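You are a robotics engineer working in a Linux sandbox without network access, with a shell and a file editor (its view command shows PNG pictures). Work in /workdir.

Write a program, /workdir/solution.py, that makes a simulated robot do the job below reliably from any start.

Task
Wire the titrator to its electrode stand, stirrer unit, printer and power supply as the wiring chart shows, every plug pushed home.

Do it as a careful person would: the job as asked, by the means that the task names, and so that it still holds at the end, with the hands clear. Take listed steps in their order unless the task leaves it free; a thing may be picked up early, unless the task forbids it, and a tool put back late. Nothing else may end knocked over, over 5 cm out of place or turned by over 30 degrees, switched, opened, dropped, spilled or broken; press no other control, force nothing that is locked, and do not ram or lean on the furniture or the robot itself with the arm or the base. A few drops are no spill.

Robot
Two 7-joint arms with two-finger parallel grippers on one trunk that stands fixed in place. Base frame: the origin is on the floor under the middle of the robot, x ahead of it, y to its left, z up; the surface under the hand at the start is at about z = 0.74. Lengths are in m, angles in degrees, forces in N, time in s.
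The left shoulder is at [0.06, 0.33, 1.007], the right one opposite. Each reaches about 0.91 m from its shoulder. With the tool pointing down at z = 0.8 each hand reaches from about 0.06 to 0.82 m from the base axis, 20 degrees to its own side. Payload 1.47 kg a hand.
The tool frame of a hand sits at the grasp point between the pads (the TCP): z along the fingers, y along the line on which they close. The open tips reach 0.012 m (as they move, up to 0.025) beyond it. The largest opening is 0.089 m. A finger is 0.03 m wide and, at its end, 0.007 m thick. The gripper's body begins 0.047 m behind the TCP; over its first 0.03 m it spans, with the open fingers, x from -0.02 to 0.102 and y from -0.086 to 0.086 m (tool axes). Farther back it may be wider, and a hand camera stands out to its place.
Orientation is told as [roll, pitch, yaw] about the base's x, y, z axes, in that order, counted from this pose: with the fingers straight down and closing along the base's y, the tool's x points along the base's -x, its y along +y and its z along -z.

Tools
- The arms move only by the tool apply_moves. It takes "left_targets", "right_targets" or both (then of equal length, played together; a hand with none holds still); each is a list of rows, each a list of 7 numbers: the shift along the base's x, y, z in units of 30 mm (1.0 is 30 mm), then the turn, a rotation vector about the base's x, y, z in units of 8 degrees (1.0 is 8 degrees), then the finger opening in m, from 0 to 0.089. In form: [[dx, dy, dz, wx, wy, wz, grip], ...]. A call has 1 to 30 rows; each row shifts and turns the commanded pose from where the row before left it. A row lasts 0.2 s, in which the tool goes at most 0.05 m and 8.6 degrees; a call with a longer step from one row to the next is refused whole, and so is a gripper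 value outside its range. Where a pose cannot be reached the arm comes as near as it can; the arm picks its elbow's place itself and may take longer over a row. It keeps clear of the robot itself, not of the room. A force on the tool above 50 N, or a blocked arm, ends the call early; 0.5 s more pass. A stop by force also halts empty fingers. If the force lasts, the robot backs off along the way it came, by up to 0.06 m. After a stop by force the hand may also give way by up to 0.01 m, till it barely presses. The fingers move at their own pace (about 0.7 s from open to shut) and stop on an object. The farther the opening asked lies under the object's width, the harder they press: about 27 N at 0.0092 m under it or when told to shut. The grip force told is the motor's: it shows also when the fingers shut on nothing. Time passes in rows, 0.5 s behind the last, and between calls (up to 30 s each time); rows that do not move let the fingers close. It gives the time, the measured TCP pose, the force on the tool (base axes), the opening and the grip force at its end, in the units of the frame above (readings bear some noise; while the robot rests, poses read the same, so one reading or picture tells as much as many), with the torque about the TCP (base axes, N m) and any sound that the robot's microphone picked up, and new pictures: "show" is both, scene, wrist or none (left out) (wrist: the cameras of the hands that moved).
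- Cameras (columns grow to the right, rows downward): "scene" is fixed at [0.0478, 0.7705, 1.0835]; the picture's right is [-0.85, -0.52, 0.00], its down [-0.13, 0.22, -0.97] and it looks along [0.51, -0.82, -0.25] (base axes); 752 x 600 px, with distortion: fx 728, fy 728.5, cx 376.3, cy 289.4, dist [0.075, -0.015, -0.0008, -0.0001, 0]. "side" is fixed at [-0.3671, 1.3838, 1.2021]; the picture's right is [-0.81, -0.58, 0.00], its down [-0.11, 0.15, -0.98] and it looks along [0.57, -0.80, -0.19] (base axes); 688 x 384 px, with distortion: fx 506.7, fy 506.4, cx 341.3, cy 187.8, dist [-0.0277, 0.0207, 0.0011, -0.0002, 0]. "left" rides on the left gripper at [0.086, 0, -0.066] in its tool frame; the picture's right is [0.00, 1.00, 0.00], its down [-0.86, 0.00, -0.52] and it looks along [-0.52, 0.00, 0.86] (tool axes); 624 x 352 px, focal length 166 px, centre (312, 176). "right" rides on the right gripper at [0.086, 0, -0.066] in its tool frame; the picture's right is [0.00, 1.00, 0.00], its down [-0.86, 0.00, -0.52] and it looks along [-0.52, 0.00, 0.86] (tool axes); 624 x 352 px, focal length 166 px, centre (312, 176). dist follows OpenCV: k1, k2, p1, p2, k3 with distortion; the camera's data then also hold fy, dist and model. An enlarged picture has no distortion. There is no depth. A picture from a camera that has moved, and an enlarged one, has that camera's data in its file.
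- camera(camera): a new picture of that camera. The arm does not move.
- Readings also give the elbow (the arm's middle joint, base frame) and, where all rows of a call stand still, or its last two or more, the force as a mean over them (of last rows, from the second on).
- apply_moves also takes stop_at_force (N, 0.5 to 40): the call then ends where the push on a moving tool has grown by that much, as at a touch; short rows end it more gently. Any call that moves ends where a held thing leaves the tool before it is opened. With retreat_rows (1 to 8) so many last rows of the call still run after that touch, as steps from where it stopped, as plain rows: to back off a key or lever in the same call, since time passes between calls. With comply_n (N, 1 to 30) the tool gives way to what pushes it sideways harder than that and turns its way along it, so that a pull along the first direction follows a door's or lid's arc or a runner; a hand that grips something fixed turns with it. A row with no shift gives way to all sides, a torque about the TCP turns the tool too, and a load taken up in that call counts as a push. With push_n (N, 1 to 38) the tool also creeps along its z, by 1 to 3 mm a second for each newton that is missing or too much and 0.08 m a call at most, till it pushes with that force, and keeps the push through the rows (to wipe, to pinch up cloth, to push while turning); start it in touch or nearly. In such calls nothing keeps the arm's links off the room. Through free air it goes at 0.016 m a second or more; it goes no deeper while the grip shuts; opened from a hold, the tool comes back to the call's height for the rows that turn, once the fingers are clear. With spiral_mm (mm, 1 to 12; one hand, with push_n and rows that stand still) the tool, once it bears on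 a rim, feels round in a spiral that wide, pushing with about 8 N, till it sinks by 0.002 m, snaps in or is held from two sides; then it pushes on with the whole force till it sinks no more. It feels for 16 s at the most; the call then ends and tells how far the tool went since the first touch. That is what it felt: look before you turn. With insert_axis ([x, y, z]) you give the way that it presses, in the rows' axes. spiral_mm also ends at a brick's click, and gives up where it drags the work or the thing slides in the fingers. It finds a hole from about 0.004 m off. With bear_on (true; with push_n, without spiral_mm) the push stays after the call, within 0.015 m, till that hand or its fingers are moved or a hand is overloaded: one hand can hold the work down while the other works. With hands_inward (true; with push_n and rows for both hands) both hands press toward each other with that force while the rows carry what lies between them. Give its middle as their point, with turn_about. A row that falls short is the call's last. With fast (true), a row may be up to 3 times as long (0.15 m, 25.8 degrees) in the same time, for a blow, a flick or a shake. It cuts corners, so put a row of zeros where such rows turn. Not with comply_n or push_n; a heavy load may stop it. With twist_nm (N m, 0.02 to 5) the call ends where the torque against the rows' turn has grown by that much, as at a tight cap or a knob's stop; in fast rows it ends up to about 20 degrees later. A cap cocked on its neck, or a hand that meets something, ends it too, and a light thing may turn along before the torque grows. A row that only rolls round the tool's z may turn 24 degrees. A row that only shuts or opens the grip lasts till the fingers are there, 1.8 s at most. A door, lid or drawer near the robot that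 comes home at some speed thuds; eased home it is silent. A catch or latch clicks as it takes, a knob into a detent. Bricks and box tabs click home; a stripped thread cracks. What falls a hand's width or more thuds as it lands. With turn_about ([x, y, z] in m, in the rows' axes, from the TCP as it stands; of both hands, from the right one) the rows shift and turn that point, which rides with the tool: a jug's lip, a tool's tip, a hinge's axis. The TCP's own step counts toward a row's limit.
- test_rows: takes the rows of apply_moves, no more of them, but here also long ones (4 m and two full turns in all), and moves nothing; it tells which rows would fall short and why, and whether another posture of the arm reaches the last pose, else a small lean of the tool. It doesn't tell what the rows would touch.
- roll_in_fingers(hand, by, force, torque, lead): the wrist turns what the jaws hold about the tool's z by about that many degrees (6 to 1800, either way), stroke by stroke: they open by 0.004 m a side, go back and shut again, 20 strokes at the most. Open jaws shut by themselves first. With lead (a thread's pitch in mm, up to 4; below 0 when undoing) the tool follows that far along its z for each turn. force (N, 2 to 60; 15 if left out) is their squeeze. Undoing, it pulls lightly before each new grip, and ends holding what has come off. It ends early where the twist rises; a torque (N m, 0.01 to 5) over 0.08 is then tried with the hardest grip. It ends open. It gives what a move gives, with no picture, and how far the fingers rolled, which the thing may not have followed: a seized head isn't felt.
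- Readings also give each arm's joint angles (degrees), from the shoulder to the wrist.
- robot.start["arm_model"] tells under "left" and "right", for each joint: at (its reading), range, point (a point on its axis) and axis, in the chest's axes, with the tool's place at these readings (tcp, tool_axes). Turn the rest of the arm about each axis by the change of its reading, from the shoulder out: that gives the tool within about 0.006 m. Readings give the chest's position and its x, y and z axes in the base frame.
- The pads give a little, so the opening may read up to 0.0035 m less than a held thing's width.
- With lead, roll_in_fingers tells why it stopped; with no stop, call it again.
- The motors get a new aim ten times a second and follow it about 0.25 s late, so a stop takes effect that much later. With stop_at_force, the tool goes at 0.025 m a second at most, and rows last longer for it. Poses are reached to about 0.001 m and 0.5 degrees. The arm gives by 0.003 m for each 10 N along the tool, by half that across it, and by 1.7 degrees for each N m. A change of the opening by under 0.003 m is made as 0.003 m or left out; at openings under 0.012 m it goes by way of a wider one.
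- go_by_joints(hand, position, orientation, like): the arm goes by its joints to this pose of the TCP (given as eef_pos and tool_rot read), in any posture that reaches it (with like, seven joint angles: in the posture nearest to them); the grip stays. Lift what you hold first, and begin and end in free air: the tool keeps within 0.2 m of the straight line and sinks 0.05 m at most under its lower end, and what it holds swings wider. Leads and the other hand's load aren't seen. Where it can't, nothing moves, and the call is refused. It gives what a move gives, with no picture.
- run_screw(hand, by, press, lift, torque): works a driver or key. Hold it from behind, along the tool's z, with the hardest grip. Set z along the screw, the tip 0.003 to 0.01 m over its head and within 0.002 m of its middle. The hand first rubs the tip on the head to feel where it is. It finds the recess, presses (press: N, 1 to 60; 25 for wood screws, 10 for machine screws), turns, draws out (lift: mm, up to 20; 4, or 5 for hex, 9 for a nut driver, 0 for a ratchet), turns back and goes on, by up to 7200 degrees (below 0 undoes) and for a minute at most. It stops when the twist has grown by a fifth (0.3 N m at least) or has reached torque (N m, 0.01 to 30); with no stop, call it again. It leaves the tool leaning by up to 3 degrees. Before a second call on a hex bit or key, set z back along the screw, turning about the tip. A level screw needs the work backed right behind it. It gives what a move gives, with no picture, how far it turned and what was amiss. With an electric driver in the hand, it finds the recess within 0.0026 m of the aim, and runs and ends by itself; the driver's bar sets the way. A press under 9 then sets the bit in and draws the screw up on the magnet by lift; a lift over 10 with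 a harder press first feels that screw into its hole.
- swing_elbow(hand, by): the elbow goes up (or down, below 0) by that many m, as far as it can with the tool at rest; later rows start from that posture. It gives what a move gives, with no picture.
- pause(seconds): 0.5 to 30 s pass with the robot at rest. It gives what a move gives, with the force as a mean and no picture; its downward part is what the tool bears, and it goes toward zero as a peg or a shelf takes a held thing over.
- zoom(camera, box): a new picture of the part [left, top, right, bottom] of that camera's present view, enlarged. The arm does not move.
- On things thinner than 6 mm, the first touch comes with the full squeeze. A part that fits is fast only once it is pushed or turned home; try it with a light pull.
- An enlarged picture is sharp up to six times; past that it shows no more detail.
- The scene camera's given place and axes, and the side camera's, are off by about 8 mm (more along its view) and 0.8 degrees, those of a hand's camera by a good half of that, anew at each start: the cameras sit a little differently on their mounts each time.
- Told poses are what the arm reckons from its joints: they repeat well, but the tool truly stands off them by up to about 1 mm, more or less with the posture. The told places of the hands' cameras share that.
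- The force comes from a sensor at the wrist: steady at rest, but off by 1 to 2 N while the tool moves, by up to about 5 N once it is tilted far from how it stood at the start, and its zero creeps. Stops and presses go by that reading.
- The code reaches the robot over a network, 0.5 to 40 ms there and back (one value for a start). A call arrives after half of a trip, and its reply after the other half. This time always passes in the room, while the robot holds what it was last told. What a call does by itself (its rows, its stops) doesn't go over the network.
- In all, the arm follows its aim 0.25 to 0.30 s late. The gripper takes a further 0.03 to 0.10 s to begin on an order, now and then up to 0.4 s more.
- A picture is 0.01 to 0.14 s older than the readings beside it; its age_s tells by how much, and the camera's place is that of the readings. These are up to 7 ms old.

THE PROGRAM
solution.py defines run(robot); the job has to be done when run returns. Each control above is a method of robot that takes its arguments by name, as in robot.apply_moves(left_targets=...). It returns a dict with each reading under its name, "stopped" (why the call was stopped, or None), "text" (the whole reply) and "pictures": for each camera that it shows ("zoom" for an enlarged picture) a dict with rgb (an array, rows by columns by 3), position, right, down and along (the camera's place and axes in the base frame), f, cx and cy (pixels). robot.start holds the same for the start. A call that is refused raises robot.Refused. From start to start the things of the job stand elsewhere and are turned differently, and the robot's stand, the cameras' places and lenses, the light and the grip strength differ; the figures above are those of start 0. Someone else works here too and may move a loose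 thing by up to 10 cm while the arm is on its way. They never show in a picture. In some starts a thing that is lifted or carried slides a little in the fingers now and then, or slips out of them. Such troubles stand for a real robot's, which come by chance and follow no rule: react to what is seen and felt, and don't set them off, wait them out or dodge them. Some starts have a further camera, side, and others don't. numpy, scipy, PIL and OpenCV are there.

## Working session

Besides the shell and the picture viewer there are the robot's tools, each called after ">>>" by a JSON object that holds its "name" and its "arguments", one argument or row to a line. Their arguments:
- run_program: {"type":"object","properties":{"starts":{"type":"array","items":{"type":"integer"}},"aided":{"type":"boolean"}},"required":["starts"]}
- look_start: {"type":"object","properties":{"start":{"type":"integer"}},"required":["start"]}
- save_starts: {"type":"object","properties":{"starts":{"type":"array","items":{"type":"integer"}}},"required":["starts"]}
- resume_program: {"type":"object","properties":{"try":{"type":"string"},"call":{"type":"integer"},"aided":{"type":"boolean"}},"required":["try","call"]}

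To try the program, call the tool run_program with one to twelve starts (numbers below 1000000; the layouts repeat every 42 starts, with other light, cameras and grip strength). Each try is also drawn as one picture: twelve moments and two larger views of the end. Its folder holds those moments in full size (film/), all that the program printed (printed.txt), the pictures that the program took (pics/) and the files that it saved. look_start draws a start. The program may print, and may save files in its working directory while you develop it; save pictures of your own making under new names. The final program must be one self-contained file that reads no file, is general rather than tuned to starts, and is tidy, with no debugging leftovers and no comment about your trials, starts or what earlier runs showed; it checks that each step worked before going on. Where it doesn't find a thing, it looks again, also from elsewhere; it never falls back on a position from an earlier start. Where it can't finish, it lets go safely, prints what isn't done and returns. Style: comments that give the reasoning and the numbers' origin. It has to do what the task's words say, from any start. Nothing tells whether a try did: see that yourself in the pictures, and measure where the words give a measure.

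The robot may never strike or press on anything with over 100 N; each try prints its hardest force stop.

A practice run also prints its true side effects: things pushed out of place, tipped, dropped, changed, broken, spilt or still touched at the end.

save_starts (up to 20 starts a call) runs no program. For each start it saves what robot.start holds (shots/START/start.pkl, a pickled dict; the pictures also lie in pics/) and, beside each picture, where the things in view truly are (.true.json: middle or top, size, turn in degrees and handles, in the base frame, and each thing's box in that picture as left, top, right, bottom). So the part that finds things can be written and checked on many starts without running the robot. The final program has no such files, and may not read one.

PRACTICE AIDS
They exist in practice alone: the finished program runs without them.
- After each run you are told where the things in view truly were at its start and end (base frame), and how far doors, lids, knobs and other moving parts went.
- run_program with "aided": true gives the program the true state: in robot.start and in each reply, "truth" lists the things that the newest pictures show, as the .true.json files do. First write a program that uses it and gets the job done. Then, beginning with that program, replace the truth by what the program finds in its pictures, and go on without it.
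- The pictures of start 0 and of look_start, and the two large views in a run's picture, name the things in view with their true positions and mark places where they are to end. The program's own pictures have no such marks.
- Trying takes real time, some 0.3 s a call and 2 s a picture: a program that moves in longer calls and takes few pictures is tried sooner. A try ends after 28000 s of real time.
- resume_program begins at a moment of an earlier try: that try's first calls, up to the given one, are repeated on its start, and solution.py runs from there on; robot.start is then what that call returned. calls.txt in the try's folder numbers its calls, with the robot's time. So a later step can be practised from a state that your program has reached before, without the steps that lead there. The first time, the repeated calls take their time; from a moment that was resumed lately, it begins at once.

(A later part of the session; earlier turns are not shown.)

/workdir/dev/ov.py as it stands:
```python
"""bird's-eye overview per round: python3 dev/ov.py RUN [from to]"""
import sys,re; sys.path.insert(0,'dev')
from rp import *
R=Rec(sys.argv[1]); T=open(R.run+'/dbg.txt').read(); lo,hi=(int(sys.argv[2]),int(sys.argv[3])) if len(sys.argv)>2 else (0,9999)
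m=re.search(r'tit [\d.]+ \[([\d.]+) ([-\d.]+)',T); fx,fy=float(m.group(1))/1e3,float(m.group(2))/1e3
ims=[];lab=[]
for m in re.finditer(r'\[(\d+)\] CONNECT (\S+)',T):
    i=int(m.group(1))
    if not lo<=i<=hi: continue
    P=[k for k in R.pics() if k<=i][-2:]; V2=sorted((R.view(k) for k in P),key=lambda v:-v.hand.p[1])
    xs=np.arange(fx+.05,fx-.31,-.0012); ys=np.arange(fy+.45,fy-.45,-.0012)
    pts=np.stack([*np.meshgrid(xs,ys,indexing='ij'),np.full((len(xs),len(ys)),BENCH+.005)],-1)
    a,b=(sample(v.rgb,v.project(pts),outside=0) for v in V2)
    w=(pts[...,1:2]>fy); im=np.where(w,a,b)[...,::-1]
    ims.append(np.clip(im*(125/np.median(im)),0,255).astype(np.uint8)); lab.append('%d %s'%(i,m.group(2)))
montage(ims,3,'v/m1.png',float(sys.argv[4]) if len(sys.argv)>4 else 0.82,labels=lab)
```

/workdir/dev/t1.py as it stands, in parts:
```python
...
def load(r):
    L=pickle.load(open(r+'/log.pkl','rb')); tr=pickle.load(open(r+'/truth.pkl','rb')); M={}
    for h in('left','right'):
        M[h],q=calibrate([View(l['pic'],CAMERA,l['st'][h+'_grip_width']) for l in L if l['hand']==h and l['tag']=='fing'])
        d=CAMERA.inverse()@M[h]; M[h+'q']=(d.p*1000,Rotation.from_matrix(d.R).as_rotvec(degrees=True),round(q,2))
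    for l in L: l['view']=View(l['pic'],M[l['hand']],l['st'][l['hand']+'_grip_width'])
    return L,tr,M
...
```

>>> {"name": "run_program", "arguments": {
  "starts": [3,12,16,20,4,7,11,17,18,21,23,24],
  "aided": true
}}

```text
start 3: the program ran to its end; ended at 883 s after 483 calls; force stops 0; side effects: none; picture: runs/017_start3/film.png
truly, at the start (base frame, m): red lead middle [0.35, 0.043, 0.743]; red plug middle [0.435, 0.116, 0.746], turned -63.0 degrees; red plug middle [0.461, 0.066, 0.746], turned -63.0 degrees; yellow lead middle [0.387, 0.504, 0.742]; yellow plug middle [0.499, 0.497, 0.746], turned -108.0 degrees; yellow plug middle [0.481, 0.444, 0.746], turned -108.0 degrees; blue lead middle [0.34, -0.135, 0.743]; blue plug middle [0.446, -0.166, 0.747], turned -121.0 degrees; blue plug middle [0.417, -0.213, 0.746], turned -121.0 degrees; black lead middle [0.352, -0.084, 0.744]; black plug middle [0.429, -0.005, 0.747], turned -61.0 degrees; black plug middle [0.459, -0.054, 0.746], turned -60.0 degrees; printer middle [0.606, -0.098, 0.787], turned -96.0 degrees; titrator middle [0.634, 0.103, 0.821], turned -92.0 degrees; power supply middle [0.624, -0.232, 0.779], turned -90.0 degrees; stirrer unit middle [0.625, 0.307, 0.779], turned -82.0 degrees
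truly, at the end (base frame, m): red lead middle [0.441, 0.325, 0.756]; red plug middle [0.542, 0.432, 0.785], turned -90.0 degrees; red plug middle [0.554, 0.201, 0.785], turned -92.0 degrees; yellow lead middle [0.436, 0.205, 0.757]; yellow plug middle [0.543, 0.295, 0.785], turned -82.0 degrees; yellow plug middle [0.551, 0.125, 0.785], turned -93.0 degrees; blue lead middle [0.44, -0.009, 0.757]; blue plug middle [0.546, 0.049, 0.785], turned -92.0 degrees; blue plug middle [0.547, -0.091, 0.786], turned -97.0 degrees; black lead middle [0.438, -0.098, 0.758]; black plug middle [0.545, 0.011, 0.785], turned -92.0 degrees; black plug middle [0.537, -0.23, 0.784], turned -94.0 degrees; electrode stand middle [0.625, 0.433, 0.85], turned -90.0 degrees

start 12: the program ran to its end; ended at 736 s after 402 calls; force stops 0; side effects: none; picture: runs/017_start12/film.png
truly, at the start (base frame, m): red lead middle [0.453, 0.07, 0.743]; red plug middle [0.554, 0.119, 0.746], turned -80.0 degrees; red plug middle [0.564, 0.065, 0.746], turned -81.0 degrees; yellow lead middle [0.462, 0.357, 0.742]; yellow plug middle [0.571, 0.335, 0.746], turned -116.0 degrees; yellow plug middle [0.547, 0.285, 0.746], turned -116.0 degrees; blue lead middle [0.444, -0.374, 0.742]; blue plug middle [0.54, -0.32, 0.746], turned -75.0 degrees; blue plug middle [0.554, -0.374, 0.746], turned -75.0 degrees; black lead middle [0.444, -0.008, 0.743]; black plug middle [0.558, -0.001, 0.747], turned -100.0 degrees; black plug middle [0.54, -0.056, 0.746], turned -101.0 degrees; stirrer unit middle [0.728, 0.194, 0.779], turned -87.0 degrees; electrode stand middle [0.707, 0.324, 0.85], turned -89.0 degrees; titrator middle [0.726, -0.01, 0.821], turned -94.0 degrees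; printer middle [0.737, -0.215, 0.787], turned -92.0 degrees
truly, at the end (base frame, m): red lead middle [0.525, 0.203, 0.757]; red plug middle [0.623, 0.323, 0.785], turned -89.0 degrees; red plug middle [0.65, 0.091, 0.785], turned -94.0 degrees; yellow lead middle [0.536, 0.1, 0.757]; yellow plug middle [0.643, 0.19, 0.785], turned -87.0 degrees; yellow plug middle [0.644, 0.015, 0.785], turned -94.0 degrees; blue lead middle [0.537, -0.136, 0.757]; blue plug middle [0.637, -0.061, 0.785], turned -94.0 degrees; blue plug middle [0.651, -0.211, 0.785], turned -93.0 degrees; black lead middle [0.533, -0.188, 0.758]; black plug middle [0.634, -0.099, 0.785], turned -93.0 degrees; black plug middle [0.643, -0.321, 0.785], turned -115.0 degrees

start 16: the program ran to its end; ended at 722 s after 408 calls; force stops 0; side effects: none; picture: runs/017_start16/film.png
truly, at the start (base frame, m): red lead middle [0.308, 0.088, 0.743]; red plug middle [0.411, 0.127, 0.746], turned -86.0 degrees; red plug middle [0.421, 0.081, 0.747], turned -82.0 degrees; yellow lead middle [0.295, 0.32, 0.742]; yellow plug middle [0.393, 0.373, 0.746], turned -76.0 degrees; yellow plug middle [0.406, 0.319, 0.746], turned -76.0 degrees; blue lead middle [0.327, -0.155, 0.742]; blue plug middle [0.428, -0.111, 0.746], turned -81.0 degrees; blue plug middle [0.437, -0.166, 0.746], turned -81.0 degrees; black lead middle [0.316, -0.007, 0.745]; black plug middle [0.421, 0.027, 0.746], turned -84.0 degrees; black plug middle [0.425, -0.026, 0.746], turned -87.0 degrees; electrode stand middle [0.56, 0.43, 0.85], turned -92.0 degrees; printer middle [0.586, -0.092, 0.787], turned -89.0 degrees; titrator middle [0.583, 0.103, 0.821], turned -88.0 degrees; stirrer unit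 middle [0.588, 0.305, 0.779], turned -90.0 degrees
truly, at the end (base frame, m): red lead middle [0.381, 0.317, 0.756]; red plug middle [0.478, 0.434, 0.785], turned -92.0 degrees; red plug middle [0.497, 0.196, 0.785], turned -89.0 degrees; yellow lead middle [0.392, 0.213, 0.758]; yellow plug middle [0.504, 0.305, 0.785], turned -90.0 degrees; yellow plug middle [0.499, 0.12, 0.785], turned -88.0 degrees; blue lead middle [0.392, -0.026, 0.758]; blue plug middle [0.5, 0.044, 0.785], turned -88.0 degrees; blue plug middle [0.501, -0.094, 0.785], turned -89.0 degrees; black lead middle [0.385, -0.119, 0.757]; black plug middle [0.501, 0.006, 0.785], turned -88.0 degrees; black plug middle [0.475, -0.232, 0.785], turned -86.0 degrees; electrode stand middle [0.561, 0.43, 0.85], turned -92.0 degrees; stirrer unit middle [0.588, 0.305, 0.779], turned -90.0 degrees

start 20: the program ran to its end; ended at 718 s after 407 calls; force stops 0; side effects: none; picture: runs/017_start20/film.png
truly, at the start (base frame, m): red lead middle [0.481, 0.097, 0.744]; red plug middle [0.592, 0.124, 0.747], turned -90.0 degrees; red plug middle [0.59, 0.068, 0.746], turned -90.0 degrees; yellow lead middle [0.496, 0.224, 0.743]; yellow plug middle [0.598, 0.267, 0.746], turned -81.0 degrees; yellow plug middle [0.607, 0.212, 0.746], turned -81.0 degrees; blue lead middle [0.372, -0.327, 0.736]; blue plug middle [0.48, -0.314, 0.746], turned -98.0 degrees; blue plug middle [0.472, -0.37, 0.746], turned -98.0 degrees; black lead middle [0.439, -0.022, 0.743]; black plug middle [0.55, -0.034, 0.746], turned -111.0 degrees; black plug middle [0.529, -0.086, 0.746], turned -111.0 degrees; printer middle [0.709, -0.252, 0.787], turned -86.0 degrees
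truly, at the end (base frame, m): red lead middle [0.535, 0.155, 0.757]; red plug middle [0.649, 0.277, 0.785], turned -85.0 degrees; red plug middle [0.642, 0.04, 0.785], turned -90.0 degrees; yellow lead middle [0.534, 0.054, 0.758]; yellow plug middle [0.641, 0.135, 0.785], turned -86.0 degrees; yellow plug middle [0.642, -0.036, 0.785], turned -90.0 degrees; blue lead middle [0.525, -0.179, 0.757]; blue plug middle [0.641, -0.112, 0.785], turned -90.0 degrees; blue plug middle [0.623, -0.257, 0.785], turned -86.0 degrees; black lead middle [0.523, -0.254, 0.759]; black plug middle [0.641, -0.15, 0.785], turned -89.0 degrees; black plug middle [0.616, -0.372, 0.785], turned -90.0 degrees

start 4: the program ran to its end; ended at 705 s after 408 calls; force stops 0; side effects: none; picture: runs/017_start4/film.png
truly, at the start (base frame, m): red lead middle [0.385, 0.182, 0.742]; red plug middle [0.479, 0.244, 0.746], turned -71.0 degrees; red plug middle [0.497, 0.191, 0.746], turned -71.0 degrees; yellow lead middle [0.294, 0.411, 0.74]; yellow plug middle [0.403, 0.433, 0.746], turned -93.0 degrees; yellow plug middle [0.4, 0.377, 0.746], turned -93.0 degrees; blue lead middle [0.387, -0.238, 0.742]; blue plug middle [0.495, -0.223, 0.746], turned -97.0 degrees; blue plug middle [0.489, -0.278, 0.746], turned -97.0 degrees; black lead middle [0.358, 0.003, 0.742]; black plug middle [0.442, 0.074, 0.746], turned -65.0 degrees; black plug middle [0.466, 0.023, 0.746], turned -65.0 degrees; electrode stand middle [0.605, 0.439, 0.85], turned -89.0 degrees; stirrer unit middle [0.61, 0.306, 0.779], turned -86.0 degrees; printer middle [0.598, -0.103, 0.787], turned -88.0 degrees; power supply middle [0.61, -0.226, 0.779], turned -94.0 degrees
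truly, at the end (base frame, m): red lead middle [0.43, 0.312, 0.759]; red plug middle [0.522, 0.437, 0.785], turned -89.0 degrees; red plug middle [0.555, 0.195, 0.785], turned -90.0 degrees; yellow lead middle [0.432, 0.201, 0.756]; yellow plug middle [0.526, 0.3, 0.785], turned -86.0 degrees; yellow plug middle [0.555, 0.119, 0.785], turned -90.0 degrees; blue lead middle [0.429, -0.034, 0.759]; blue plug middle [0.553, 0.043, 0.785], turned -90.0 degrees; blue plug middle [0.512, -0.106, 0.785], turned -88.0 degrees; black lead middle [0.431, -0.084, 0.759]; black plug middle [0.553, 0.005, 0.785], turned -89.0 degrees; black plug middle [0.524, -0.219, 0.785], turned -98.0 degrees; electrode stand middle [0.605, 0.439, 0.85], turned -89.0 degrees

start 7: the program ran to its end; ended at 621 s after 363 calls; force stops 0; side effects: none; picture: runs/017_start7/film.png
truly, at the start (base frame, m): red lead middle [0.334, -0.03, 0.742]; red plug middle [0.441, 0.001, 0.746], turned -88.0 degrees; red plug middle [0.443, -0.055, 0.746], turned -88.0 degrees; yellow lead middle [0.36, 0.198, 0.742]; yellow plug middle [0.446, 0.27, 0.746], turned -65.0 degrees; yellow plug middle [0.47, 0.22, 0.746], turned -65.0 degrees; blue lead middle [0.278, -0.349, 0.738]; blue plug middle [0.373, -0.294, 0.746], turned -75.0 degrees; blue plug middle [0.388, -0.348, 0.746], turned -75.0 degrees; black lead middle [0.388, -0.199, 0.742]; black plug middle [0.515, -0.214, 0.746], turned -108.0 degrees; black plug middle [0.498, -0.267, 0.746], turned -108.0 degrees; stirrer unit middle [0.625, 0.151, 0.779], turned -91.0 degrees; electrode stand middle [0.602, 0.28, 0.85], turned -94.0 degrees; titrator middle [0.614, -0.051, 0.821], turned -95.0 degrees; printer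 middle [0.638, -0.255, 0.787], turned -90.0 degrees
truly, at the end (base frame, m): red lead middle [0.422, 0.173, 0.757]; red plug middle [0.519, 0.285, 0.785], turned -93.0 degrees; red plug middle [0.54, 0.051, 0.785], turned -95.0 degrees; yellow lead middle [0.427, 0.069, 0.758]; yellow plug middle [0.542, 0.152, 0.785], turned -91.0 degrees; yellow plug middle [0.533, -0.025, 0.785], turned -95.0 degrees; blue lead middle [0.431, -0.176, 0.756]; blue plug middle [0.524, -0.101, 0.785], turned -95.0 degrees; blue plug middle [0.552, -0.255, 0.784], turned -89.0 degrees; black lead middle [0.405, -0.246, 0.759]; black plug middle [0.521, -0.139, 0.785], turned -94.0 degrees; black plug middle [0.524, -0.37, 0.785], turned -99.0 degrees; power supply middle [0.608, -0.384, 0.779], turned -99.0 degrees

start 11: the program ran to its end; ended at 734 s after 410 calls; force stops 0; side effects: none; picture: runs/017_start11/film.png
truly, at the start (base frame, m): red lead middle [0.395, -0.05, 0.743]; red plug middle [0.484, 0.017, 0.746], turned -67.0 degrees; red plug middle [0.506, -0.035, 0.746], turned -67.0 degrees; yellow lead middle [0.434, 0.162, 0.742]; yellow plug middle [0.527, 0.225, 0.746], turned -70.0 degrees; yellow plug middle [0.545, 0.173, 0.746], turned -70.0 degrees; blue lead middle [0.386, -0.362, 0.742]; blue plug middle [0.452, -0.275, 0.746], turned -52.0 degrees; blue plug middle [0.487, -0.319, 0.746], turned -52.0 degrees; black lead middle [0.361, -0.115, 0.742]; black plug middle [0.468, -0.091, 0.747], turned -94.0 degrees; black plug middle [0.467, -0.143, 0.746], turned -90.0 degrees; stirrer unit middle [0.674, 0.159, 0.779], turned -90.0 degrees; electrode stand middle [0.661, 0.294, 0.85], turned -80.0 degrees; titrator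 middle [0.67, -0.055, 0.821], turned -92.0 degrees
truly, at the end (base frame, m): red lead middle [0.477, 0.158, 0.757]; red plug middle [0.579, 0.279, 0.785], turned -79.0 degrees; red plug middle [0.59, 0.042, 0.785], turned -92.0 degrees; yellow lead middle [0.479, 0.062, 0.758]; yellow plug middle [0.59, 0.159, 0.785], turned -90.0 degrees; yellow plug middle [0.587, -0.034, 0.785], turned -92.0 degrees; blue lead middle [0.479, -0.19, 0.757]; blue plug middle [0.583, -0.11, 0.785], turned -91.0 degrees; blue plug middle [0.584, -0.255, 0.785], turned -88.0 degrees; black lead middle [0.478, -0.25, 0.758]; black plug middle [0.582, -0.148, 0.785], turned -91.0 degrees; black plug middle [0.589, -0.372, 0.785], turned -97.0 degrees

start 17: the program ran to its end; ended at 610 s after 354 calls; force stops 0; side effects: none; picture: runs/017_start17/film.png
truly, at the start (base frame, m): red lead middle [0.38, 0.186, 0.742]; red plug middle [0.478, 0.24, 0.746], turned -75.0 degrees; red plug middle [0.492, 0.186, 0.746], turned -75.0 degrees; yellow lead middle [0.286, 0.323, 0.739]; yellow plug middle [0.391, 0.36, 0.746], turned -85.0 degrees; yellow plug middle [0.396, 0.304, 0.746], turned -85.0 degrees; blue lead middle [0.33, -0.271, 0.742]; blue plug middle [0.438, -0.255, 0.746], turned -96.0 degrees; blue plug middle [0.432, -0.311, 0.746], turned -96.0 degrees; black lead middle [0.358, -0.069, 0.742]; black plug middle [0.453, -0.013, 0.746], turned -74.0 degrees; black plug middle [0.468, -0.066, 0.746], turned -74.0 degrees; printer middle [0.607, -0.145, 0.787], turned -95.0 degrees; titrator middle [0.624, 0.057, 0.821], turned -91.0 degrees; power supply middle [0.638, -0.28, 0.779], turned -90.0 degrees
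truly, at the end (base frame, m): red lead middle [0.429, 0.274, 0.758]; red plug middle [0.532, 0.386, 0.785], turned -93.0 degrees; red plug middle [0.543, 0.154, 0.785], turned -92.0 degrees; yellow lead middle [0.435, 0.179, 0.757]; yellow plug middle [0.547, 0.258, 0.785], turned -90.0 degrees; yellow plug middle [0.541, 0.078, 0.785], turned -91.0 degrees; blue lead middle [0.423, -0.06, 0.757]; blue plug middle [0.538, 0.002, 0.785], turned -91.0 degrees; blue plug middle [0.524, -0.138, 0.785], turned -95.0 degrees; black lead middle [0.441, -0.153, 0.757]; black plug middle [0.538, -0.036, 0.785], turned -90.0 degrees; black plug middle [0.553, -0.28, 0.785], turned -91.0 degrees; electrode stand middle [0.615, 0.382, 0.85], turned -93.0 degrees

start 18: the program ran to its end; ended at 589 s after 336 calls; force stops 0; side effects: none; picture: runs/017_start18/film.png
truly, at the start (base frame, m): red lead middle [0.348, 0.011, 0.742]; red plug middle [0.417, 0.095, 0.746], turned -53.0 degrees; red plug middle [0.449, 0.059, 0.746], turned -55.0 degrees; yellow lead middle [0.333, 0.328, 0.742]; yellow plug middle [0.415, 0.404, 0.746], turned -62.0 degrees; yellow plug middle [0.441, 0.354, 0.746], turned -62.0 degrees; blue lead middle [0.314, -0.314, 0.742]; blue plug middle [0.399, -0.243, 0.746], turned -65.0 degrees; blue plug middle [0.422, -0.294, 0.746], turned -65.0 degrees; black lead middle [0.363, -0.162, 0.742]; black plug middle [0.443, -0.096, 0.746], turned -63.0 degrees; black plug middle [0.476, -0.139, 0.746], turned -67.0 degrees; stirrer unit middle [0.6, 0.253, 0.779], turned -89.0 degrees; electrode stand middle [0.612, 0.373, 0.85], turned -92.0 degrees; titrator middle [0.607, 0.051, 0.821], turned -85.0 degrees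; printer middle [0.628, -0.152, 0.787], turned -92.0 degrees
truly, at the end (base frame, m): red lead middle [0.414, 0.261, 0.759]; red plug middle [0.528, 0.376, 0.785], turned -92.0 degrees; red plug middle [0.515, 0.139, 0.785], turned -86.0 degrees; yellow lead middle [0.409, 0.158, 0.757]; yellow plug middle [0.516, 0.252, 0.785], turned -90.0 degrees; yellow plug middle [0.522, 0.063, 0.785], turned -85.0 degrees; blue lead middle [0.426, -0.083, 0.757]; blue plug middle [0.527, -0.013, 0.785], turned -85.0 degrees; blue plug middle [0.542, -0.149, 0.785], turned -92.0 degrees; black lead middle [0.438, -0.17, 0.755]; black plug middle [0.53, -0.051, 0.785], turned -84.0 degrees; black plug middle [0.552, -0.28, 0.783], turned -90.0 degrees; electrode stand middle [0.612, 0.373, 0.85], turned -92.0 degrees

start 21: the program ran to its end; ended at 651 s after 371 calls; force stops 0; side effects: none; picture: runs/017_start21/film.png
truly, at the start (base frame, m): red lead middle [0.367, -0.009, 0.742]; red plug middle [0.466, 0.034, 0.746], turned -82.0 degrees; red plug middle [0.485, -0.021, 0.746], turned -85.0 degrees; yellow lead middle [0.445, 0.144, 0.742]; yellow plug middle [0.552, 0.134, 0.746], turned -109.0 degrees; yellow plug middle [0.538, 0.082, 0.746], turned -113.0 degrees; blue lead middle [0.353, -0.425, 0.741]; blue plug middle [0.44, -0.357, 0.746], turned -66.0 degrees; blue plug middle [0.462, -0.409, 0.746], turned -66.0 degrees; black lead middle [0.39, -0.219, 0.742]; black plug middle [0.494, -0.182, 0.746], turned -85.0 degrees; black plug middle [0.498, -0.238, 0.746], turned -85.0 degrees; titrator middle [0.656, -0.099, 0.821], turned -91.0 degrees; printer middle [0.676, -0.304, 0.787], turned -95.0 degrees; electrode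 stand middle [0.655, 0.228, 0.85], turned -88.0 degrees; stirrer unit middle [0.688, 0.105, 0.779], turned -90.0 degrees
truly, at the end (base frame, m): red lead middle [0.466, 0.114, 0.756]; red plug middle [0.572, 0.225, 0.785], turned -88.0 degrees; red plug middle [0.575, -0.002, 0.785], turned -91.0 degrees; yellow lead middle [0.479, 0.016, 0.759]; yellow plug middle [0.605, 0.105, 0.785], turned -90.0 degrees; yellow plug middle [0.573, -0.078, 0.785], turned -91.0 degrees; blue lead middle [0.472, -0.215, 0.756]; blue plug middle [0.57, -0.154, 0.785], turned -91.0 degrees; blue plug middle [0.591, -0.297, 0.784], turned -94.0 degrees; black lead middle [0.473, -0.306, 0.757]; black plug middle [0.569, -0.192, 0.785], turned -90.0 degrees; black plug middle [0.583, -0.429, 0.785], turned -94.0 degrees

start 23: the program ran to its end; ended at 833 s after 471 calls; force stops 0; side effects: none; picture: runs/017_start23/film.png
truly, at the start (base frame, m): red lead middle [0.459, 0.088, 0.742]; red plug middle [0.546, 0.159, 0.746], turned -66.0 degrees; red plug middle [0.569, 0.108, 0.746], turned -66.0 degrees; yellow lead middle [0.424, 0.372, 0.742]; yellow plug middle [0.535, 0.358, 0.746], turned -112.0 degrees; yellow plug middle [0.514, 0.306, 0.746], turned -112.0 degrees; blue lead middle [0.474, -0.343, 0.742]; blue plug middle [0.583, -0.335, 0.746], turned -101.0 degrees; blue plug middle [0.573, -0.39, 0.746], turned -101.0 degrees; black lead middle [0.48, -0.158, 0.742]; black plug middle [0.575, -0.102, 0.746], turned -74.0 degrees; black plug middle [0.59, -0.156, 0.746], turned -74.0 degrees; stirrer unit middle [0.728, 0.211, 0.779], turned -93.0 degrees; electrode stand middle [0.703, 0.34, 0.85], turned -85.0 degrees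; titrator middle [0.722, 0.008, 0.821], turned -85.0 degrees
truly, at the end (base frame, m): red lead middle [0.517, 0.207, 0.756]; red plug middle [0.62, 0.333, 0.785], turned -85.0 degrees; red plug middle [0.629, 0.095, 0.785], turned -85.0 degrees; yellow lead middle [0.533, 0.116, 0.756]; yellow plug middle [0.645, 0.215, 0.785], turned -93.0 degrees; yellow plug middle [0.637, 0.019, 0.785], turned -85.0 degrees; blue lead middle [0.523, -0.126, 0.757]; blue plug middle [0.642, -0.057, 0.785], turned -81.0 degrees; blue plug middle [0.627, -0.196, 0.785], turned -90.0 degrees; black lead middle [0.531, -0.185, 0.758]; black plug middle [0.646, -0.094, 0.785], turned -84.0 degrees; black plug middle [0.624, -0.327, 0.785], turned -110.0 degrees

start 24: the program ran to its end; ended at 635 s after 358 calls; force stops 0; side effects: none; picture: runs/017_start24/film.png
truly, at the start (base frame, m): red lead middle [0.503, 0.047, 0.743]; red plug middle [0.61, 0.08, 0.746], turned -85.0 degrees; red plug middle [0.613, 0.031, 0.746], turned -86.0 degrees; yellow lead middle [0.503, 0.202, 0.742]; yellow plug middle [0.59, 0.271, 0.746], turned -66.0 degrees; yellow plug middle [0.613, 0.22, 0.746], turned -67.0 degrees; blue lead middle [0.37, -0.347, 0.737]; blue plug middle [0.442, -0.265, 0.747], turned -56.0 degrees; blue plug middle [0.473, -0.311, 0.746], turned -56.0 degrees; black lead middle [0.448, -0.171, 0.742]; black plug middle [0.544, -0.129, 0.746], turned -68.0 degrees; black plug middle [0.565, -0.181, 0.746], turned -68.0 degrees; stirrer unit middle [0.738, 0.205, 0.779], turned -90.0 degrees; titrator middle [0.731, 0.003, 0.821], turned -90.0 degrees; electrode stand middle [0.712, 0.323, 0.85], turned -92.0 degrees; printer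 middle [0.738, -0.205, 0.787], turned -90.0 degrees
truly, at the end (base frame, m): red lead middle [0.53, 0.217, 0.757]; red plug middle [0.629, 0.326, 0.785], turned -92.0 degrees; red plug middle [0.647, 0.098, 0.785], turned -90.0 degrees; yellow lead middle [0.54, 0.117, 0.758]; yellow plug middle [0.654, 0.205, 0.785], turned -90.0 degrees; yellow plug middle [0.647, 0.022, 0.785], turned -90.0 degrees; blue lead middle [0.54, -0.127, 0.758]; blue plug middle [0.645, -0.054, 0.785], turned -89.0 degrees; blue plug middle [0.653, -0.204, 0.785], turned -90.0 degrees; black lead middle [0.538, -0.188, 0.757]; black plug middle [0.645, -0.093, 0.785], turned -89.0 degrees; black plug middle [0.638, -0.325, 0.785], turned -98.0 degrees
```

```bash
cd /workdir; cp dev/p1_vision.py dev/p1_vision_017.py; cp dev/p2_hand.py dev/p2_hand_017.py; cp dev/p3_job.py dev/p3_job_017.py; python3 dev/ev.py 017
```

```text
017_start3 connects 14 calls 484 real 1778 home 1 1 2 2 0 1 2 3 | 
    entries 57:24,0,30(0/123) 81:24,0,30(4/93) 141:12,0,23(9/45) 215:0,-32,23(0/173) 290:0,32,30(0/160) 310:0,32,30(0/219) 330:0,32,30(0/154)
    [300] TROUBLE the plug or its cord caught on something
    [320] TROUBLE the plug or its cord caught on something
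    [387] TROUBLE the plug slipped out of the fingers
017_start4 connects 11 calls 409 real 1502 home 3 1 2 3 2 1 2 1 | 
    entries 125:36,0,30(0/283) 238:-12,0,30(0/15) 362:12,0,30(0/76)
    [115] TROUBLE there is no room beside the blue plug
    [291] TROUBLE there is no room beside the red plug
    [352] TROUBLE there is no room beside the blue plug
017_start7 connects 9 calls 364 real 1399 home 2 3 2 2 2 2 2 2 | 
    entries 108:-12,0,30(1/281) 280:0,32,30(3/71)
    [161] TROUBLE there is no room beside the black plug
017_start11 connects 11 calls 411 real 1543 home 2 2 2 2 2 2 1 1 | 
    entries 95:0,-32,30(0/179) 120:0,-32,30(0/156) 143:-24,0,30(0/81) 215:36,0,30(0/151)
017_start12 connects 11 calls 403 real 1533 home 2 2 1 1 2 2 1 0 | 
    entries 121:24,0,30(0/136)
017_start16 connects 11 calls 409 real 1534 home 2 2 2 2 2 2 2 2 | 
    entries 141:0,0,23(0/47) 214:-12,0,30(0/27) 253:0,0,23(0/15)
017_start17 connects 9 calls 355 real 1401 home 1 2 2 2 1 2 3 1 | 
    entries 139:36,0,30(0/140) 308:0,-32,30(0/193)
    [298] TROUBLE there is no room beside the red plug
017_start18 connects 8 calls 337 real 1348 home 1 2 1 1 2 1 1 1 | 
    entries 252:12,0,30(42/93) 289:-24,0,30(1/257)
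017_start20 connects 11 calls 408 real 1553 home 1 3 2 2 0 2 2 2 | 
    entries 81:12,0,30(1/35) 105:12,0,23(12/166) 254:0,32,30(0/267) 362:-12,0,30(0/29)
017_start21 connects 9 calls 372 real 1401 home 2 1 1 1 1 2 3 2 | 
    entries 322:0,32,30(0/213)
    [124] TROUBLE the yellow plug has slid in the fingers
017_start23 connects 14 calls 472 real 1642 home 2 2 1 2 2 -0 2 2 | 
    [258] TROUBLE there is no room beside the red plug
    [320] TROUBLE there is no room beside the blue plug
    [344] TROUBLE there is no room beside the blue plug
    [368] TROUBLE there is no room beside the blue plug
    [392] TROUBLE there is no room beside the blue plug
    [416] TROUBLE there is no room beside the blue plug
017_start24 connects 9 calls 359 real 1364 home 2 2 1 1 2 2 2 2 | 
    [121] TROUBLE there is no room beside the red plug
```

View /workdir/runs/017_start12/film.png

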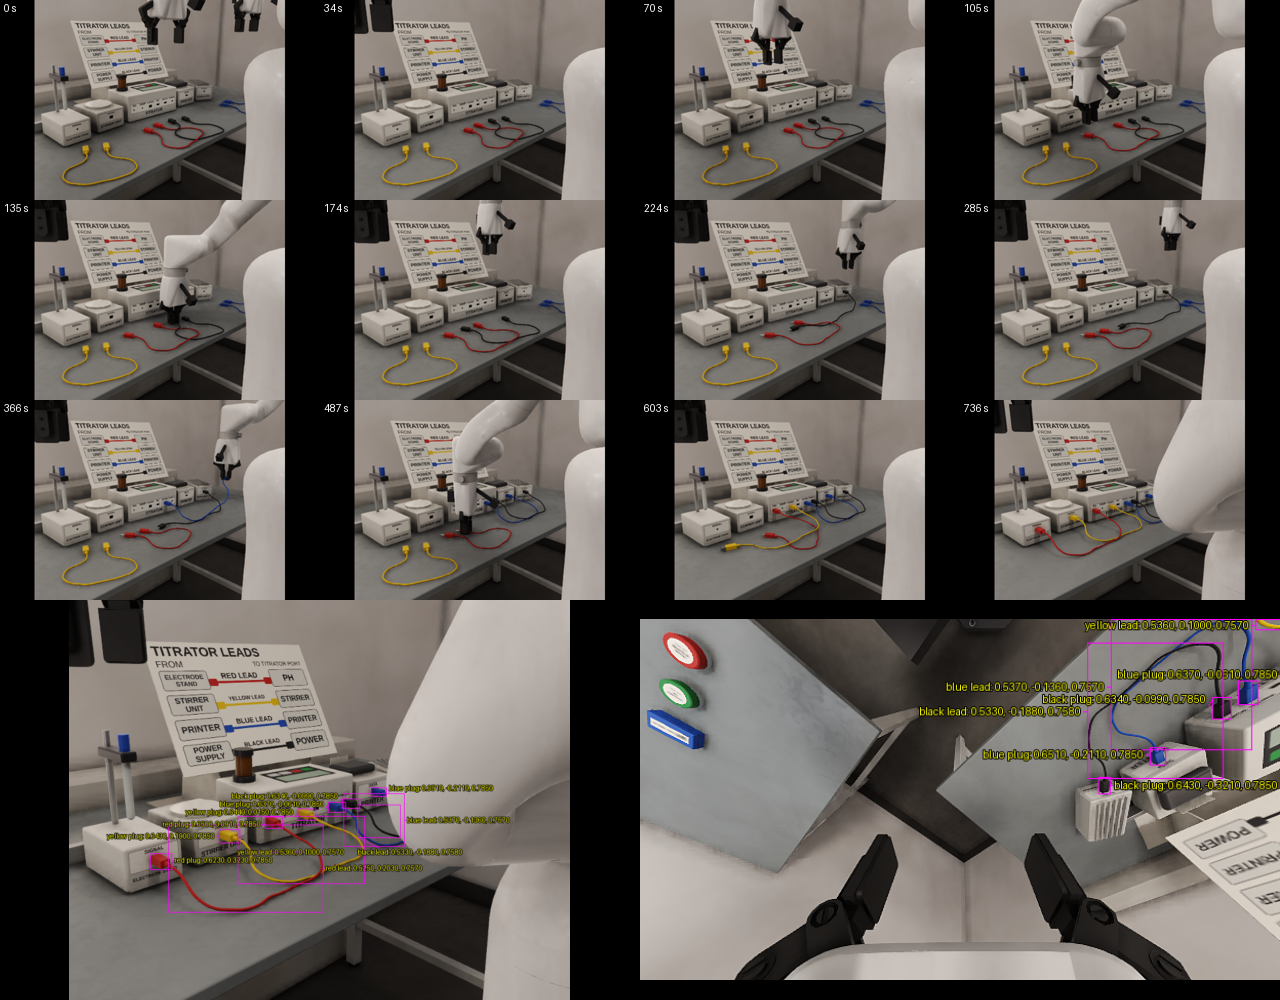

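```bash
cd /workdir; cat dev/t23.py; cat > dev/mv.py <<'E'
"""how far the units and other things moved: python3 dev/mv.py 017"""
import sys,glob,pickle,numpy as np
for run in sorted(glob.glob('runs/%s_start*'%sys.argv[1]),key=lambda r:int(r.split('start')[1])):
    log=pickle.load(open(run+'/calls.pkl','rb')); first={};last={}
    for n,kw,r in log:
        for t in (r.get('truth') if isinstance(r,dict) else None) or []:
            if 'plug' in t['name'] or 'lead' in t['name']: continue
            first.setdefault(t['name'],t); last[t['name']]=t
    out=[]
    for k in first:
        d=(np.array(last[k]['centre'])-first[k]['centre'])*1e3; a=last[k].get('yaw',0)-first[k].get('yaw',0)
        if np.linalg.norm(d)>3 or abs(a)>2: out.append('%s %.0f,%.0f %.0f° (from %.0f)'%(k[:9],d[0],d[1],a,first[k].get('yaw',0)+90))
    print(run[5:],' | '.join(out))
E
for r in 017 015; do python3 dev/mv.py $r; done
```

```text
"""true slides in the fingers and moves by the other person"""
import sys,re; sys.path.insert(0,'dev')
from rp import *
for run in sorted(sum((glob.glob('runs/%s_start*'%p) for p in sys.argv[1].split(',')),[])):
    log=pickle.load(open(run+'/calls.pkl','rb')); last={}; out=[]; units={}
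    for i,(n,kw,r) in enumerate(log):
        if not isinstance(r,dict) or 'left_eef_pos' not in r: continue
        for t in r.get('truth') or []:
            if t['name'] in UNITS:
                c=np.array(t['centre'][:2])
                if t['name'] in units and length(c-units[t['name']])>0.012: out.append('%d %s moved %s'%(i,t['name'],(c-units[t['name']])*1e3))
                units[t['name']]=c
        for h in('left','right'):
            if not(0.011<r[h+'_grip_width']<0.022 and r[h+'_gripper_force']>10):
                if h in last and r[h+'_gripper_force']>10: out.append('%d %s LOST %s'%(i,h,(r['stopped'] or '')[:80]))
                last.pop(h,None); continue
            H=Pose(r[h+'_eef_pos'],Rotation.from_euler('xyz',r[h+'_tool_rot'],degrees=True).as_matrix())
            T=[t for t in r.get('truth') or [] if 'plug' in t['name']]
            if not T: continue
            t=min(T,key=lambda t:length(H.inverse()(np.array(t['centre']))-[0.008,0,-0.02]))
            q=H.inverse()(np.array(t['centre']))*1e3
            if length(q)>40: continue
            now=np.array([q[0],q[2],t['tilt']-90+np.degrees(np.arcsin(-H.R[2,0]))])
            f=length(np.array(r[h+'_force']))
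            if h in last and f<4 and last[h][1]<4 and (length((now-last[h][0])[:2])>2.8 or abs(now[2]-last[h][0][2])>4): out.append('%d %s %s -> %s'%(i,t['name'],last[h][0].round(),now.round()))
            last[h]=(now,f)
    print(run[5:],'; '.join(out))
017_start3 printer 27,-4 -1° (from -6)
017_start4 
017_start7 
017_start11 
017_start12 
017_start16 
017_start17 
017_start18 
017_start20 
017_start21 
017_start23 
017_start24 
015_start1 
015_start2 
015_start3 electrode 14,0 0° (from 0)
015_start4 
015_start6 
015_start7 electrode -18,-25 7° (from -4) | titrator 11,10 1° (from -5)
015_start8 
015_start9 
015_start11 stirrer u 14,1 1° (from 0)
015_start12 
015_start16 titrator -3,-7 3° (from 2)
015_start19 
```

```bash
cd /workdir; python3 - <<'E'
import pickle,numpy as np
for s in (12,23,4,7):
    log=pickle.load(open('runs/017_start%d/calls.pkl'%s,'rb')); prev={}
    for i,(n,kw,r) in enumerate(log):
        for t in (r.get('truth') if isinstance(r,dict) else None) or []:
            if t['name'] in('power supply','titrator'):
                v=(*np.round(t['centre'],3),t['yaw'])
                if prev.get(t['name'])!=v: print(s,i,t['name'],v)
                prev[t['name']]=v
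    for i in range(len(log)-1,0,-1):
        P=[t for t in log[i][2].get('truth') or [] if t['name']=='black plug']
        if P: print(i,P);break
E
grep -n "bla>pow" -A28 runs/017_start12/dbg.txt | grep -v plugs | sed -n 1,80p | cut -c1-170
```

```text
12 0 titrator (np.float64(0.726), np.float64(-0.01), np.float64(0.821), -94.0)
12 14 power supply (np.float64(0.72), np.float64(-0.358), np.float64(0.779), -115.0)
402 [{'name': 'black plug', 'centre': [0.634, -0.099, 0.785], 'size': [0.016, 0.013, 0.05], 'yaw': -93.0, 'tilt': 90, 'foot_top_z': [0.778, 0.792]}, {'name': 'black plug', 'centre': [0.643, -0.321, 0.785], 'size': [0.016, 0.013, 0.05], 'yaw': -115.0, 'tilt': 90, 'foot_top_z': [0.778, 0.792]}]
23 0 titrator (np.float64(0.722), np.float64(0.008), np.float64(0.821), -85.0)
23 14 power supply (np.float64(0.706), np.float64(-0.354), np.float64(0.779), -107.0)
471 [{'name': 'black plug', 'centre': [0.646, -0.094, 0.785], 'size': [0.016, 0.013, 0.05], 'yaw': -84.0, 'tilt': 90, 'foot_top_z': [0.778, 0.792]}, {'name': 'black plug', 'centre': [0.624, -0.327, 0.785], 'size': [0.016, 0.013, 0.05], 'yaw': -110.0, 'tilt': 89, 'foot_top_z': [0.778, 0.793]}]
4 0 power supply (np.float64(0.61), np.float64(-0.226), np.float64(0.779), -94.0)
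4 1 titrator (np.float64(0.638), np.float64(0.1), np.float64(0.821), -90.0)
408 [{'name': 'black plug', 'centre': [0.553, 0.005, 0.785], 'size': [0.016, 0.013, 0.05], 'yaw': -89.0, 'tilt': 90, 'foot_top_z': [0.778, 0.792]}, {'name': 'black plug', 'centre': [0.524, -0.219, 0.785], 'size': [0.016, 0.013, 0.05], 'yaw': -98.0, 'tilt': 90, 'foot_top_z': [0.778, 0.792]}]
7 0 titrator (np.float64(0.614), np.float64(-0.051), np.float64(0.821), -95.0)
7 1 power supply (np.float64(0.608), np.float64(-0.384), np.float64(0.779), -99.0)
363 [{'name': 'black plug', 'centre': [0.521, -0.139, 0.785], 'size': [0.016, 0.013, 0.05], 'yaw': -94.0, 'tilt': 90, 'foot_top_z': [0.778, 0.792]}, {'name': 'black plug', 'centre': [0.524, -0.37, 0.785], 'size': [0.016, 0.013, 0.05], 'yaw': -99.0, 'tilt': 90, 'foot_top_z': [0.778, 0.792]}]
55:[76] plan 2.55 bla>pow blu>tit blu>pri bla>tit red>tit yel>tit red>ele yel>sti
56:[76] CONNECT bla>pow [545.3 -57.7 746.5|0.0 0.0 -10.0] failures 0 wound 0 goal None
57-[78] right wound False [29. -46. -40. 125. -28. 93. -137.] 
58-[81] above 0.73 [0.5 2.0 0.0|0.0 0.0 -3.6] 0.97
59-[81] entry [0. 0. 30.] 0 direct 0 solid 0
60-[84] hover [-2.6 -1.2 0.0|0.0 0.0 0.1] 1.00
61-[86] down [0.1 -0.3 -0.5|-0.3 0.1 0.1] False
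62-[87] width 16.00 [11.0 0.0 -20.1|0.0 0.0 0.0]
63-[90] hold 16.00 [10.5 0.0 -20.0|-0.1 -0.3 -0.1] 1.00
64-[92] face power supply 0.86 fit [-0.7 -0.3 0.6|0.0 0.0 -4.3] 1.00
65-[95] hold 16.00 [10.3 -0.0 -19.7|-0.1 -0.3 -0.1] 1.00
66-[95] lineup face [-2.2 -1.2 -1.7|0.0 0.0 0.0] 1.00
67-[99] touch [1.13 -0.56 0.36] [-0.32 -0.48 0.4]
68-[100] push [2.99 -0.52 -0.06] [-4.73 -1.46 2.3] 
69-[101] push [3.77 -0.61 0.12] [-6.56 -1.33 2.2] 
70-[102] push [5.17 -0.32 0.37] [-8.31 -1.6 2.3] 
71-[103] push [5.89 -0.41 0.34] [-10.14 -1.24 1.5] 
72-[104] push [6.01 -0.52 0.37] [-13.01 -1.49 2.7] 
73-[105] push [10.67 -0.47 0.3] [-7.8 -0.81 -0.9] SNAP
74-[106] eased [10.72 -0.49 0.3] [-3.76 -2.11 2.]
75-[106] pushed True 7.80 slid 0.22
80-[113] uppers swapped False
81-[116] crossing 9.30 0.70
82-[116] uppers red>tit swapped True
83-[116] CONNECT red>tit [585.6 46.5 746.5|0.0 0.0 30.0] failures 0 wound 0 goal [560.7 134.5 746.5|0.0 0.0 25.0]
84-[118] left wound False [30. -46. -40. 125. -28. 93. -137.] 
--
273:[395] inspect bla>pow -0.51 0.70
274-[397] face printer 0.77 fit [0.9 0.6 2.2|0.1 0.2 -0.0] 1.00
275-[397] inspect blu>pri -0.17 1.00
276-[399] face titrator 0.73 fit [-1.2 -5.9 -1.3|0.1 -0.0 0.2] 1.00
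277-[399] inspect bla>tit -0.49 0.72
278-[401] face titrator 0.76 fit [0.0 0.7 -0.1|-0.1 0.0 -0.1] 1.00
279-[401] inspect blu>tit -1.07 1.00
280-calls 403 real 1533
```

```bash
cd /workdir; awk -F'[][]' '$2>=300 && $2<=440' runs/017_start23/dbg.txt | grep -v "push \[" | cut -c1-190; rm -f v/m1.png; python3 dev/ov.py 017_start23 240 440
```

```text
[300] plugs red
[300] plugs yellow
[300] plugs blue 0.75 [579.1 -364.8 746.5|0.0 0.0 -80.0] 46
[300] plugs black
[300] plan 0.00 blu>pri
[300] CONNECT blu>pri [579.1 -364.8 746.5|0.0 0.0 -80.0] failures 0 wound 0 goal None
[303] right wound False [30. -46. -40. 125. -27. 93. -137.] 
[306] above 0.89 [1.4 1.5 0.0|0.0 0.0 -3.0] 1.00
[306] entry None None direct 0 solid 0
[310] right wound False [30. -47. -40. 125. -28. 93. -137.] 
[312] DRAW right blu>pri [579.1 -364.8 746.5|0.0 0.0 -80.0] wound 0 at 4 cost 107 [558.5 -307.3 765.0|0.0 0.0 -32.0] to [541.06 -237.35 746.5]
[315] down [0.0 -0.0 4.2|-0.1 -0.0 0.3] True
[316] pinched 3.20
[317] drawn [556.3 -294.1 780.9|-0.0 -0.1 -31.8] 2.90 stopped in row 5 (right hand): the force on the tool changed
[320] TROUBLE there is no room beside the blue plug
[324] plugs red
[324] plugs yellow
[324] plugs blue 0.76 [580.0 -358.6 746.5|0.0 0.0 -80.0] 46
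[324] plugs black
[324] plan 0.00 blu>pri
[324] CONNECT blu>pri [580.0 -358.6 746.5|0.0 0.0 -80.0] failures 1 wound 0 goal None
[327] right wound False [30. -46. -40. 125. -28. 93. -136.] 
[330] above 0.87 [2.2 1.9 0.0|0.0 0.0 -3.9] 1.00
[330] entry None None direct 0 solid 0
[334] right wound False [30. -46. -40. 125. -28. 93. -137.] 
[336] DRAW right blu>pri [580.0 -358.6 746.5|0.0 0.0 -80.0] wound 0 at 8 cost 63 [524.8 -284.7 765.0|0.0 0.0 -32.0] to [471.06 -224.72 746.5]
[339] down [-0.5 0.2 0.5|0.1 -0.0 -0.1] True
[340] pinched 3.60
[341] drawn [517.5 -274.3 778.3|0.1 -0.1 -32.1] 3.60 stopped in row 4 (right hand): the force on the tool changed
[344] TROUBLE there is no room beside the blue plug
[348] plugs red
[348] plugs yellow
[348] plugs blue 0.76 [570.2 -352.0 746.5|-0.0 -0.0 -90.0] 46
[348] plugs black
[348] plan 0.00 blu>pri
[348] CONNECT blu>pri [570.2 -352.0 746.5|-0.0 -0.0 -90.0] failures 2 wound 0 goal None
[351] right wound False [30. -46. -40. 125. -28. 93. -137.] 
[354] above 0.84 [1.2 2.1 0.0|0.0 0.0 5.2] 1.00
[354] entry None None direct 0 solid 0
[358] right wound False [30. -46. -40. 125. -28. 93. -137.] 
[360] DRAW right blu>pri [570.2 -352.0 746.5|-0.0 -0.0 -90.0] wound 0 at 9 cost 66 [507.8 -269.8 765.0|0.0 0.0 -40.0] to [451.06 -219.78 746.5]
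[363] down [-0.3 -0.2 0.6|-0.2 -0.2 0.3] True
[364] pinched 3.60
[365] drawn [500.3 -262.3 777.8|0.2 -0.8 -39.9] 4.00 stopped in row 4 (right hand): the force on the tool changed
[368] TROUBLE there is no room beside the blue plug
[372] plugs red
[372] plugs yellow
[372] plugs blue 0.77 [564.2 -346.0 746.5|0.0 0.0 -80.0] 46
[372] plugs black
[372] plan 0.00 blu>pri
[372] CONNECT blu>pri [564.2 -346.0 746.5|0.0 0.0 -80.0] failures 3 wound 0 goal None
[375] right wound False [30. -46. -40. 125. -28. 93. -137.] 
[378] above 0.87 [1.2 0.7 0.0|0.0 0.0 -3.9] 1.00
[378] entry None None direct 0 solid 0
[382] right wound False [30. -46. -40. 125. -28. 93. -137.] 
[384] DRAW right blu>pri [564.2 -346.0 746.5|0.0 0.0 -80.0] wound 0 at 14 cost 115 [473.9 -222.6 765.0|0.0 0.0 -80.0] to [451.06 -142.57 746.5]
[387] down [0.4 -0.0 3.9|0.3 -0.1 0.1] True
[388] pinched 0.00
[389] drawn [450.5 -141.7 769.2|-0.2 0.3 -79.9] 0.00 
[392] TROUBLE there is no room beside the blue plug
[396] plugs red
[396] plugs yellow
[396] plugs blue 0.79 [563.1 -345.0 746.5|0.0 0.0 -80.0] 46
[396] plugs black
[396] plan 0.00 blu>pri
[396] CONNECT blu>pri [563.1 -345.0 746.5|0.0 0.0 -80.0] failures 4 wound 0 goal None
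[399] right wound False [30. -46. -40. 125. -28. 93. -137.] 
[402] above 0.89 [1.9 2.1 0.0|0.0 0.0 -3.2] 1.00
[402] entry None None direct 0 solid 0
[406] right wound False [30. -46. -40. 125. -28. 93. -137.] 
[408] DRAW right blu>pri [563.1 -345.0 746.5|0.0 0.0 -80.0] wound 0 at 8 cost 129 [506.5 -269.8 765.0|0.0 0.0 -34.0] to [471.06 -199.83 746.5]
[411] down [0.2 0.1 0.5|-0.2 -0.1 -0.2] True
[412] pinched 3.60
[413] drawn [501.8 -259.5 778.4|-0.2 -0.2 -34.2] 3.60 stopped in row 4 (right hand): the force on the tool changed
[416] TROUBLE there is no room beside the blue plug
[420] plugs red
[420] plugs yellow
[420] plugs blue 0.79 [552.7 -339.2 746.5|-0.0 -0.0 -90.0] 46
[420] plugs black
[420] plan 0.00 blu>pri
[420] CONNECT blu>pri [552.7 -339.2 746.5|-0.0 -0.0 -90.0] failures 5 wound 0 goal None
[423] right wound False [30. -46. -40. 125. -28. 93. -137.] 
[426] above 0.87 [1.6 1.6 0.0|0.0 0.0 2.8] 1.00
[426] entry [0. 0. 30.] 0 direct 0 solid 0
[429] hover [3.2 -4.7 0.0|0.0 0.0 0.1] 1.00
[431] down [-0.0 -0.3 0.1|-0.2 -0.1 -0.1] False
[432] width 16.00 [11.0 0.0 -20.6|0.0 0.0 0.0]
[435] hold 16.00 [10.6 0.0 -20.5|0.0 0.0 -0.2] 0.97
[437] face printer 0.88 fit [-1.0 1.8 1.7|0.2 0.2 0.5] 0.95
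[440] hold 16.00 [10.6 0.1 -20.4|-0.0 0.5 -0.3] 0.98
[440] lineup face [-0.7 -1.5 -2.2|0.0 0.0 0.0] 0.83
```

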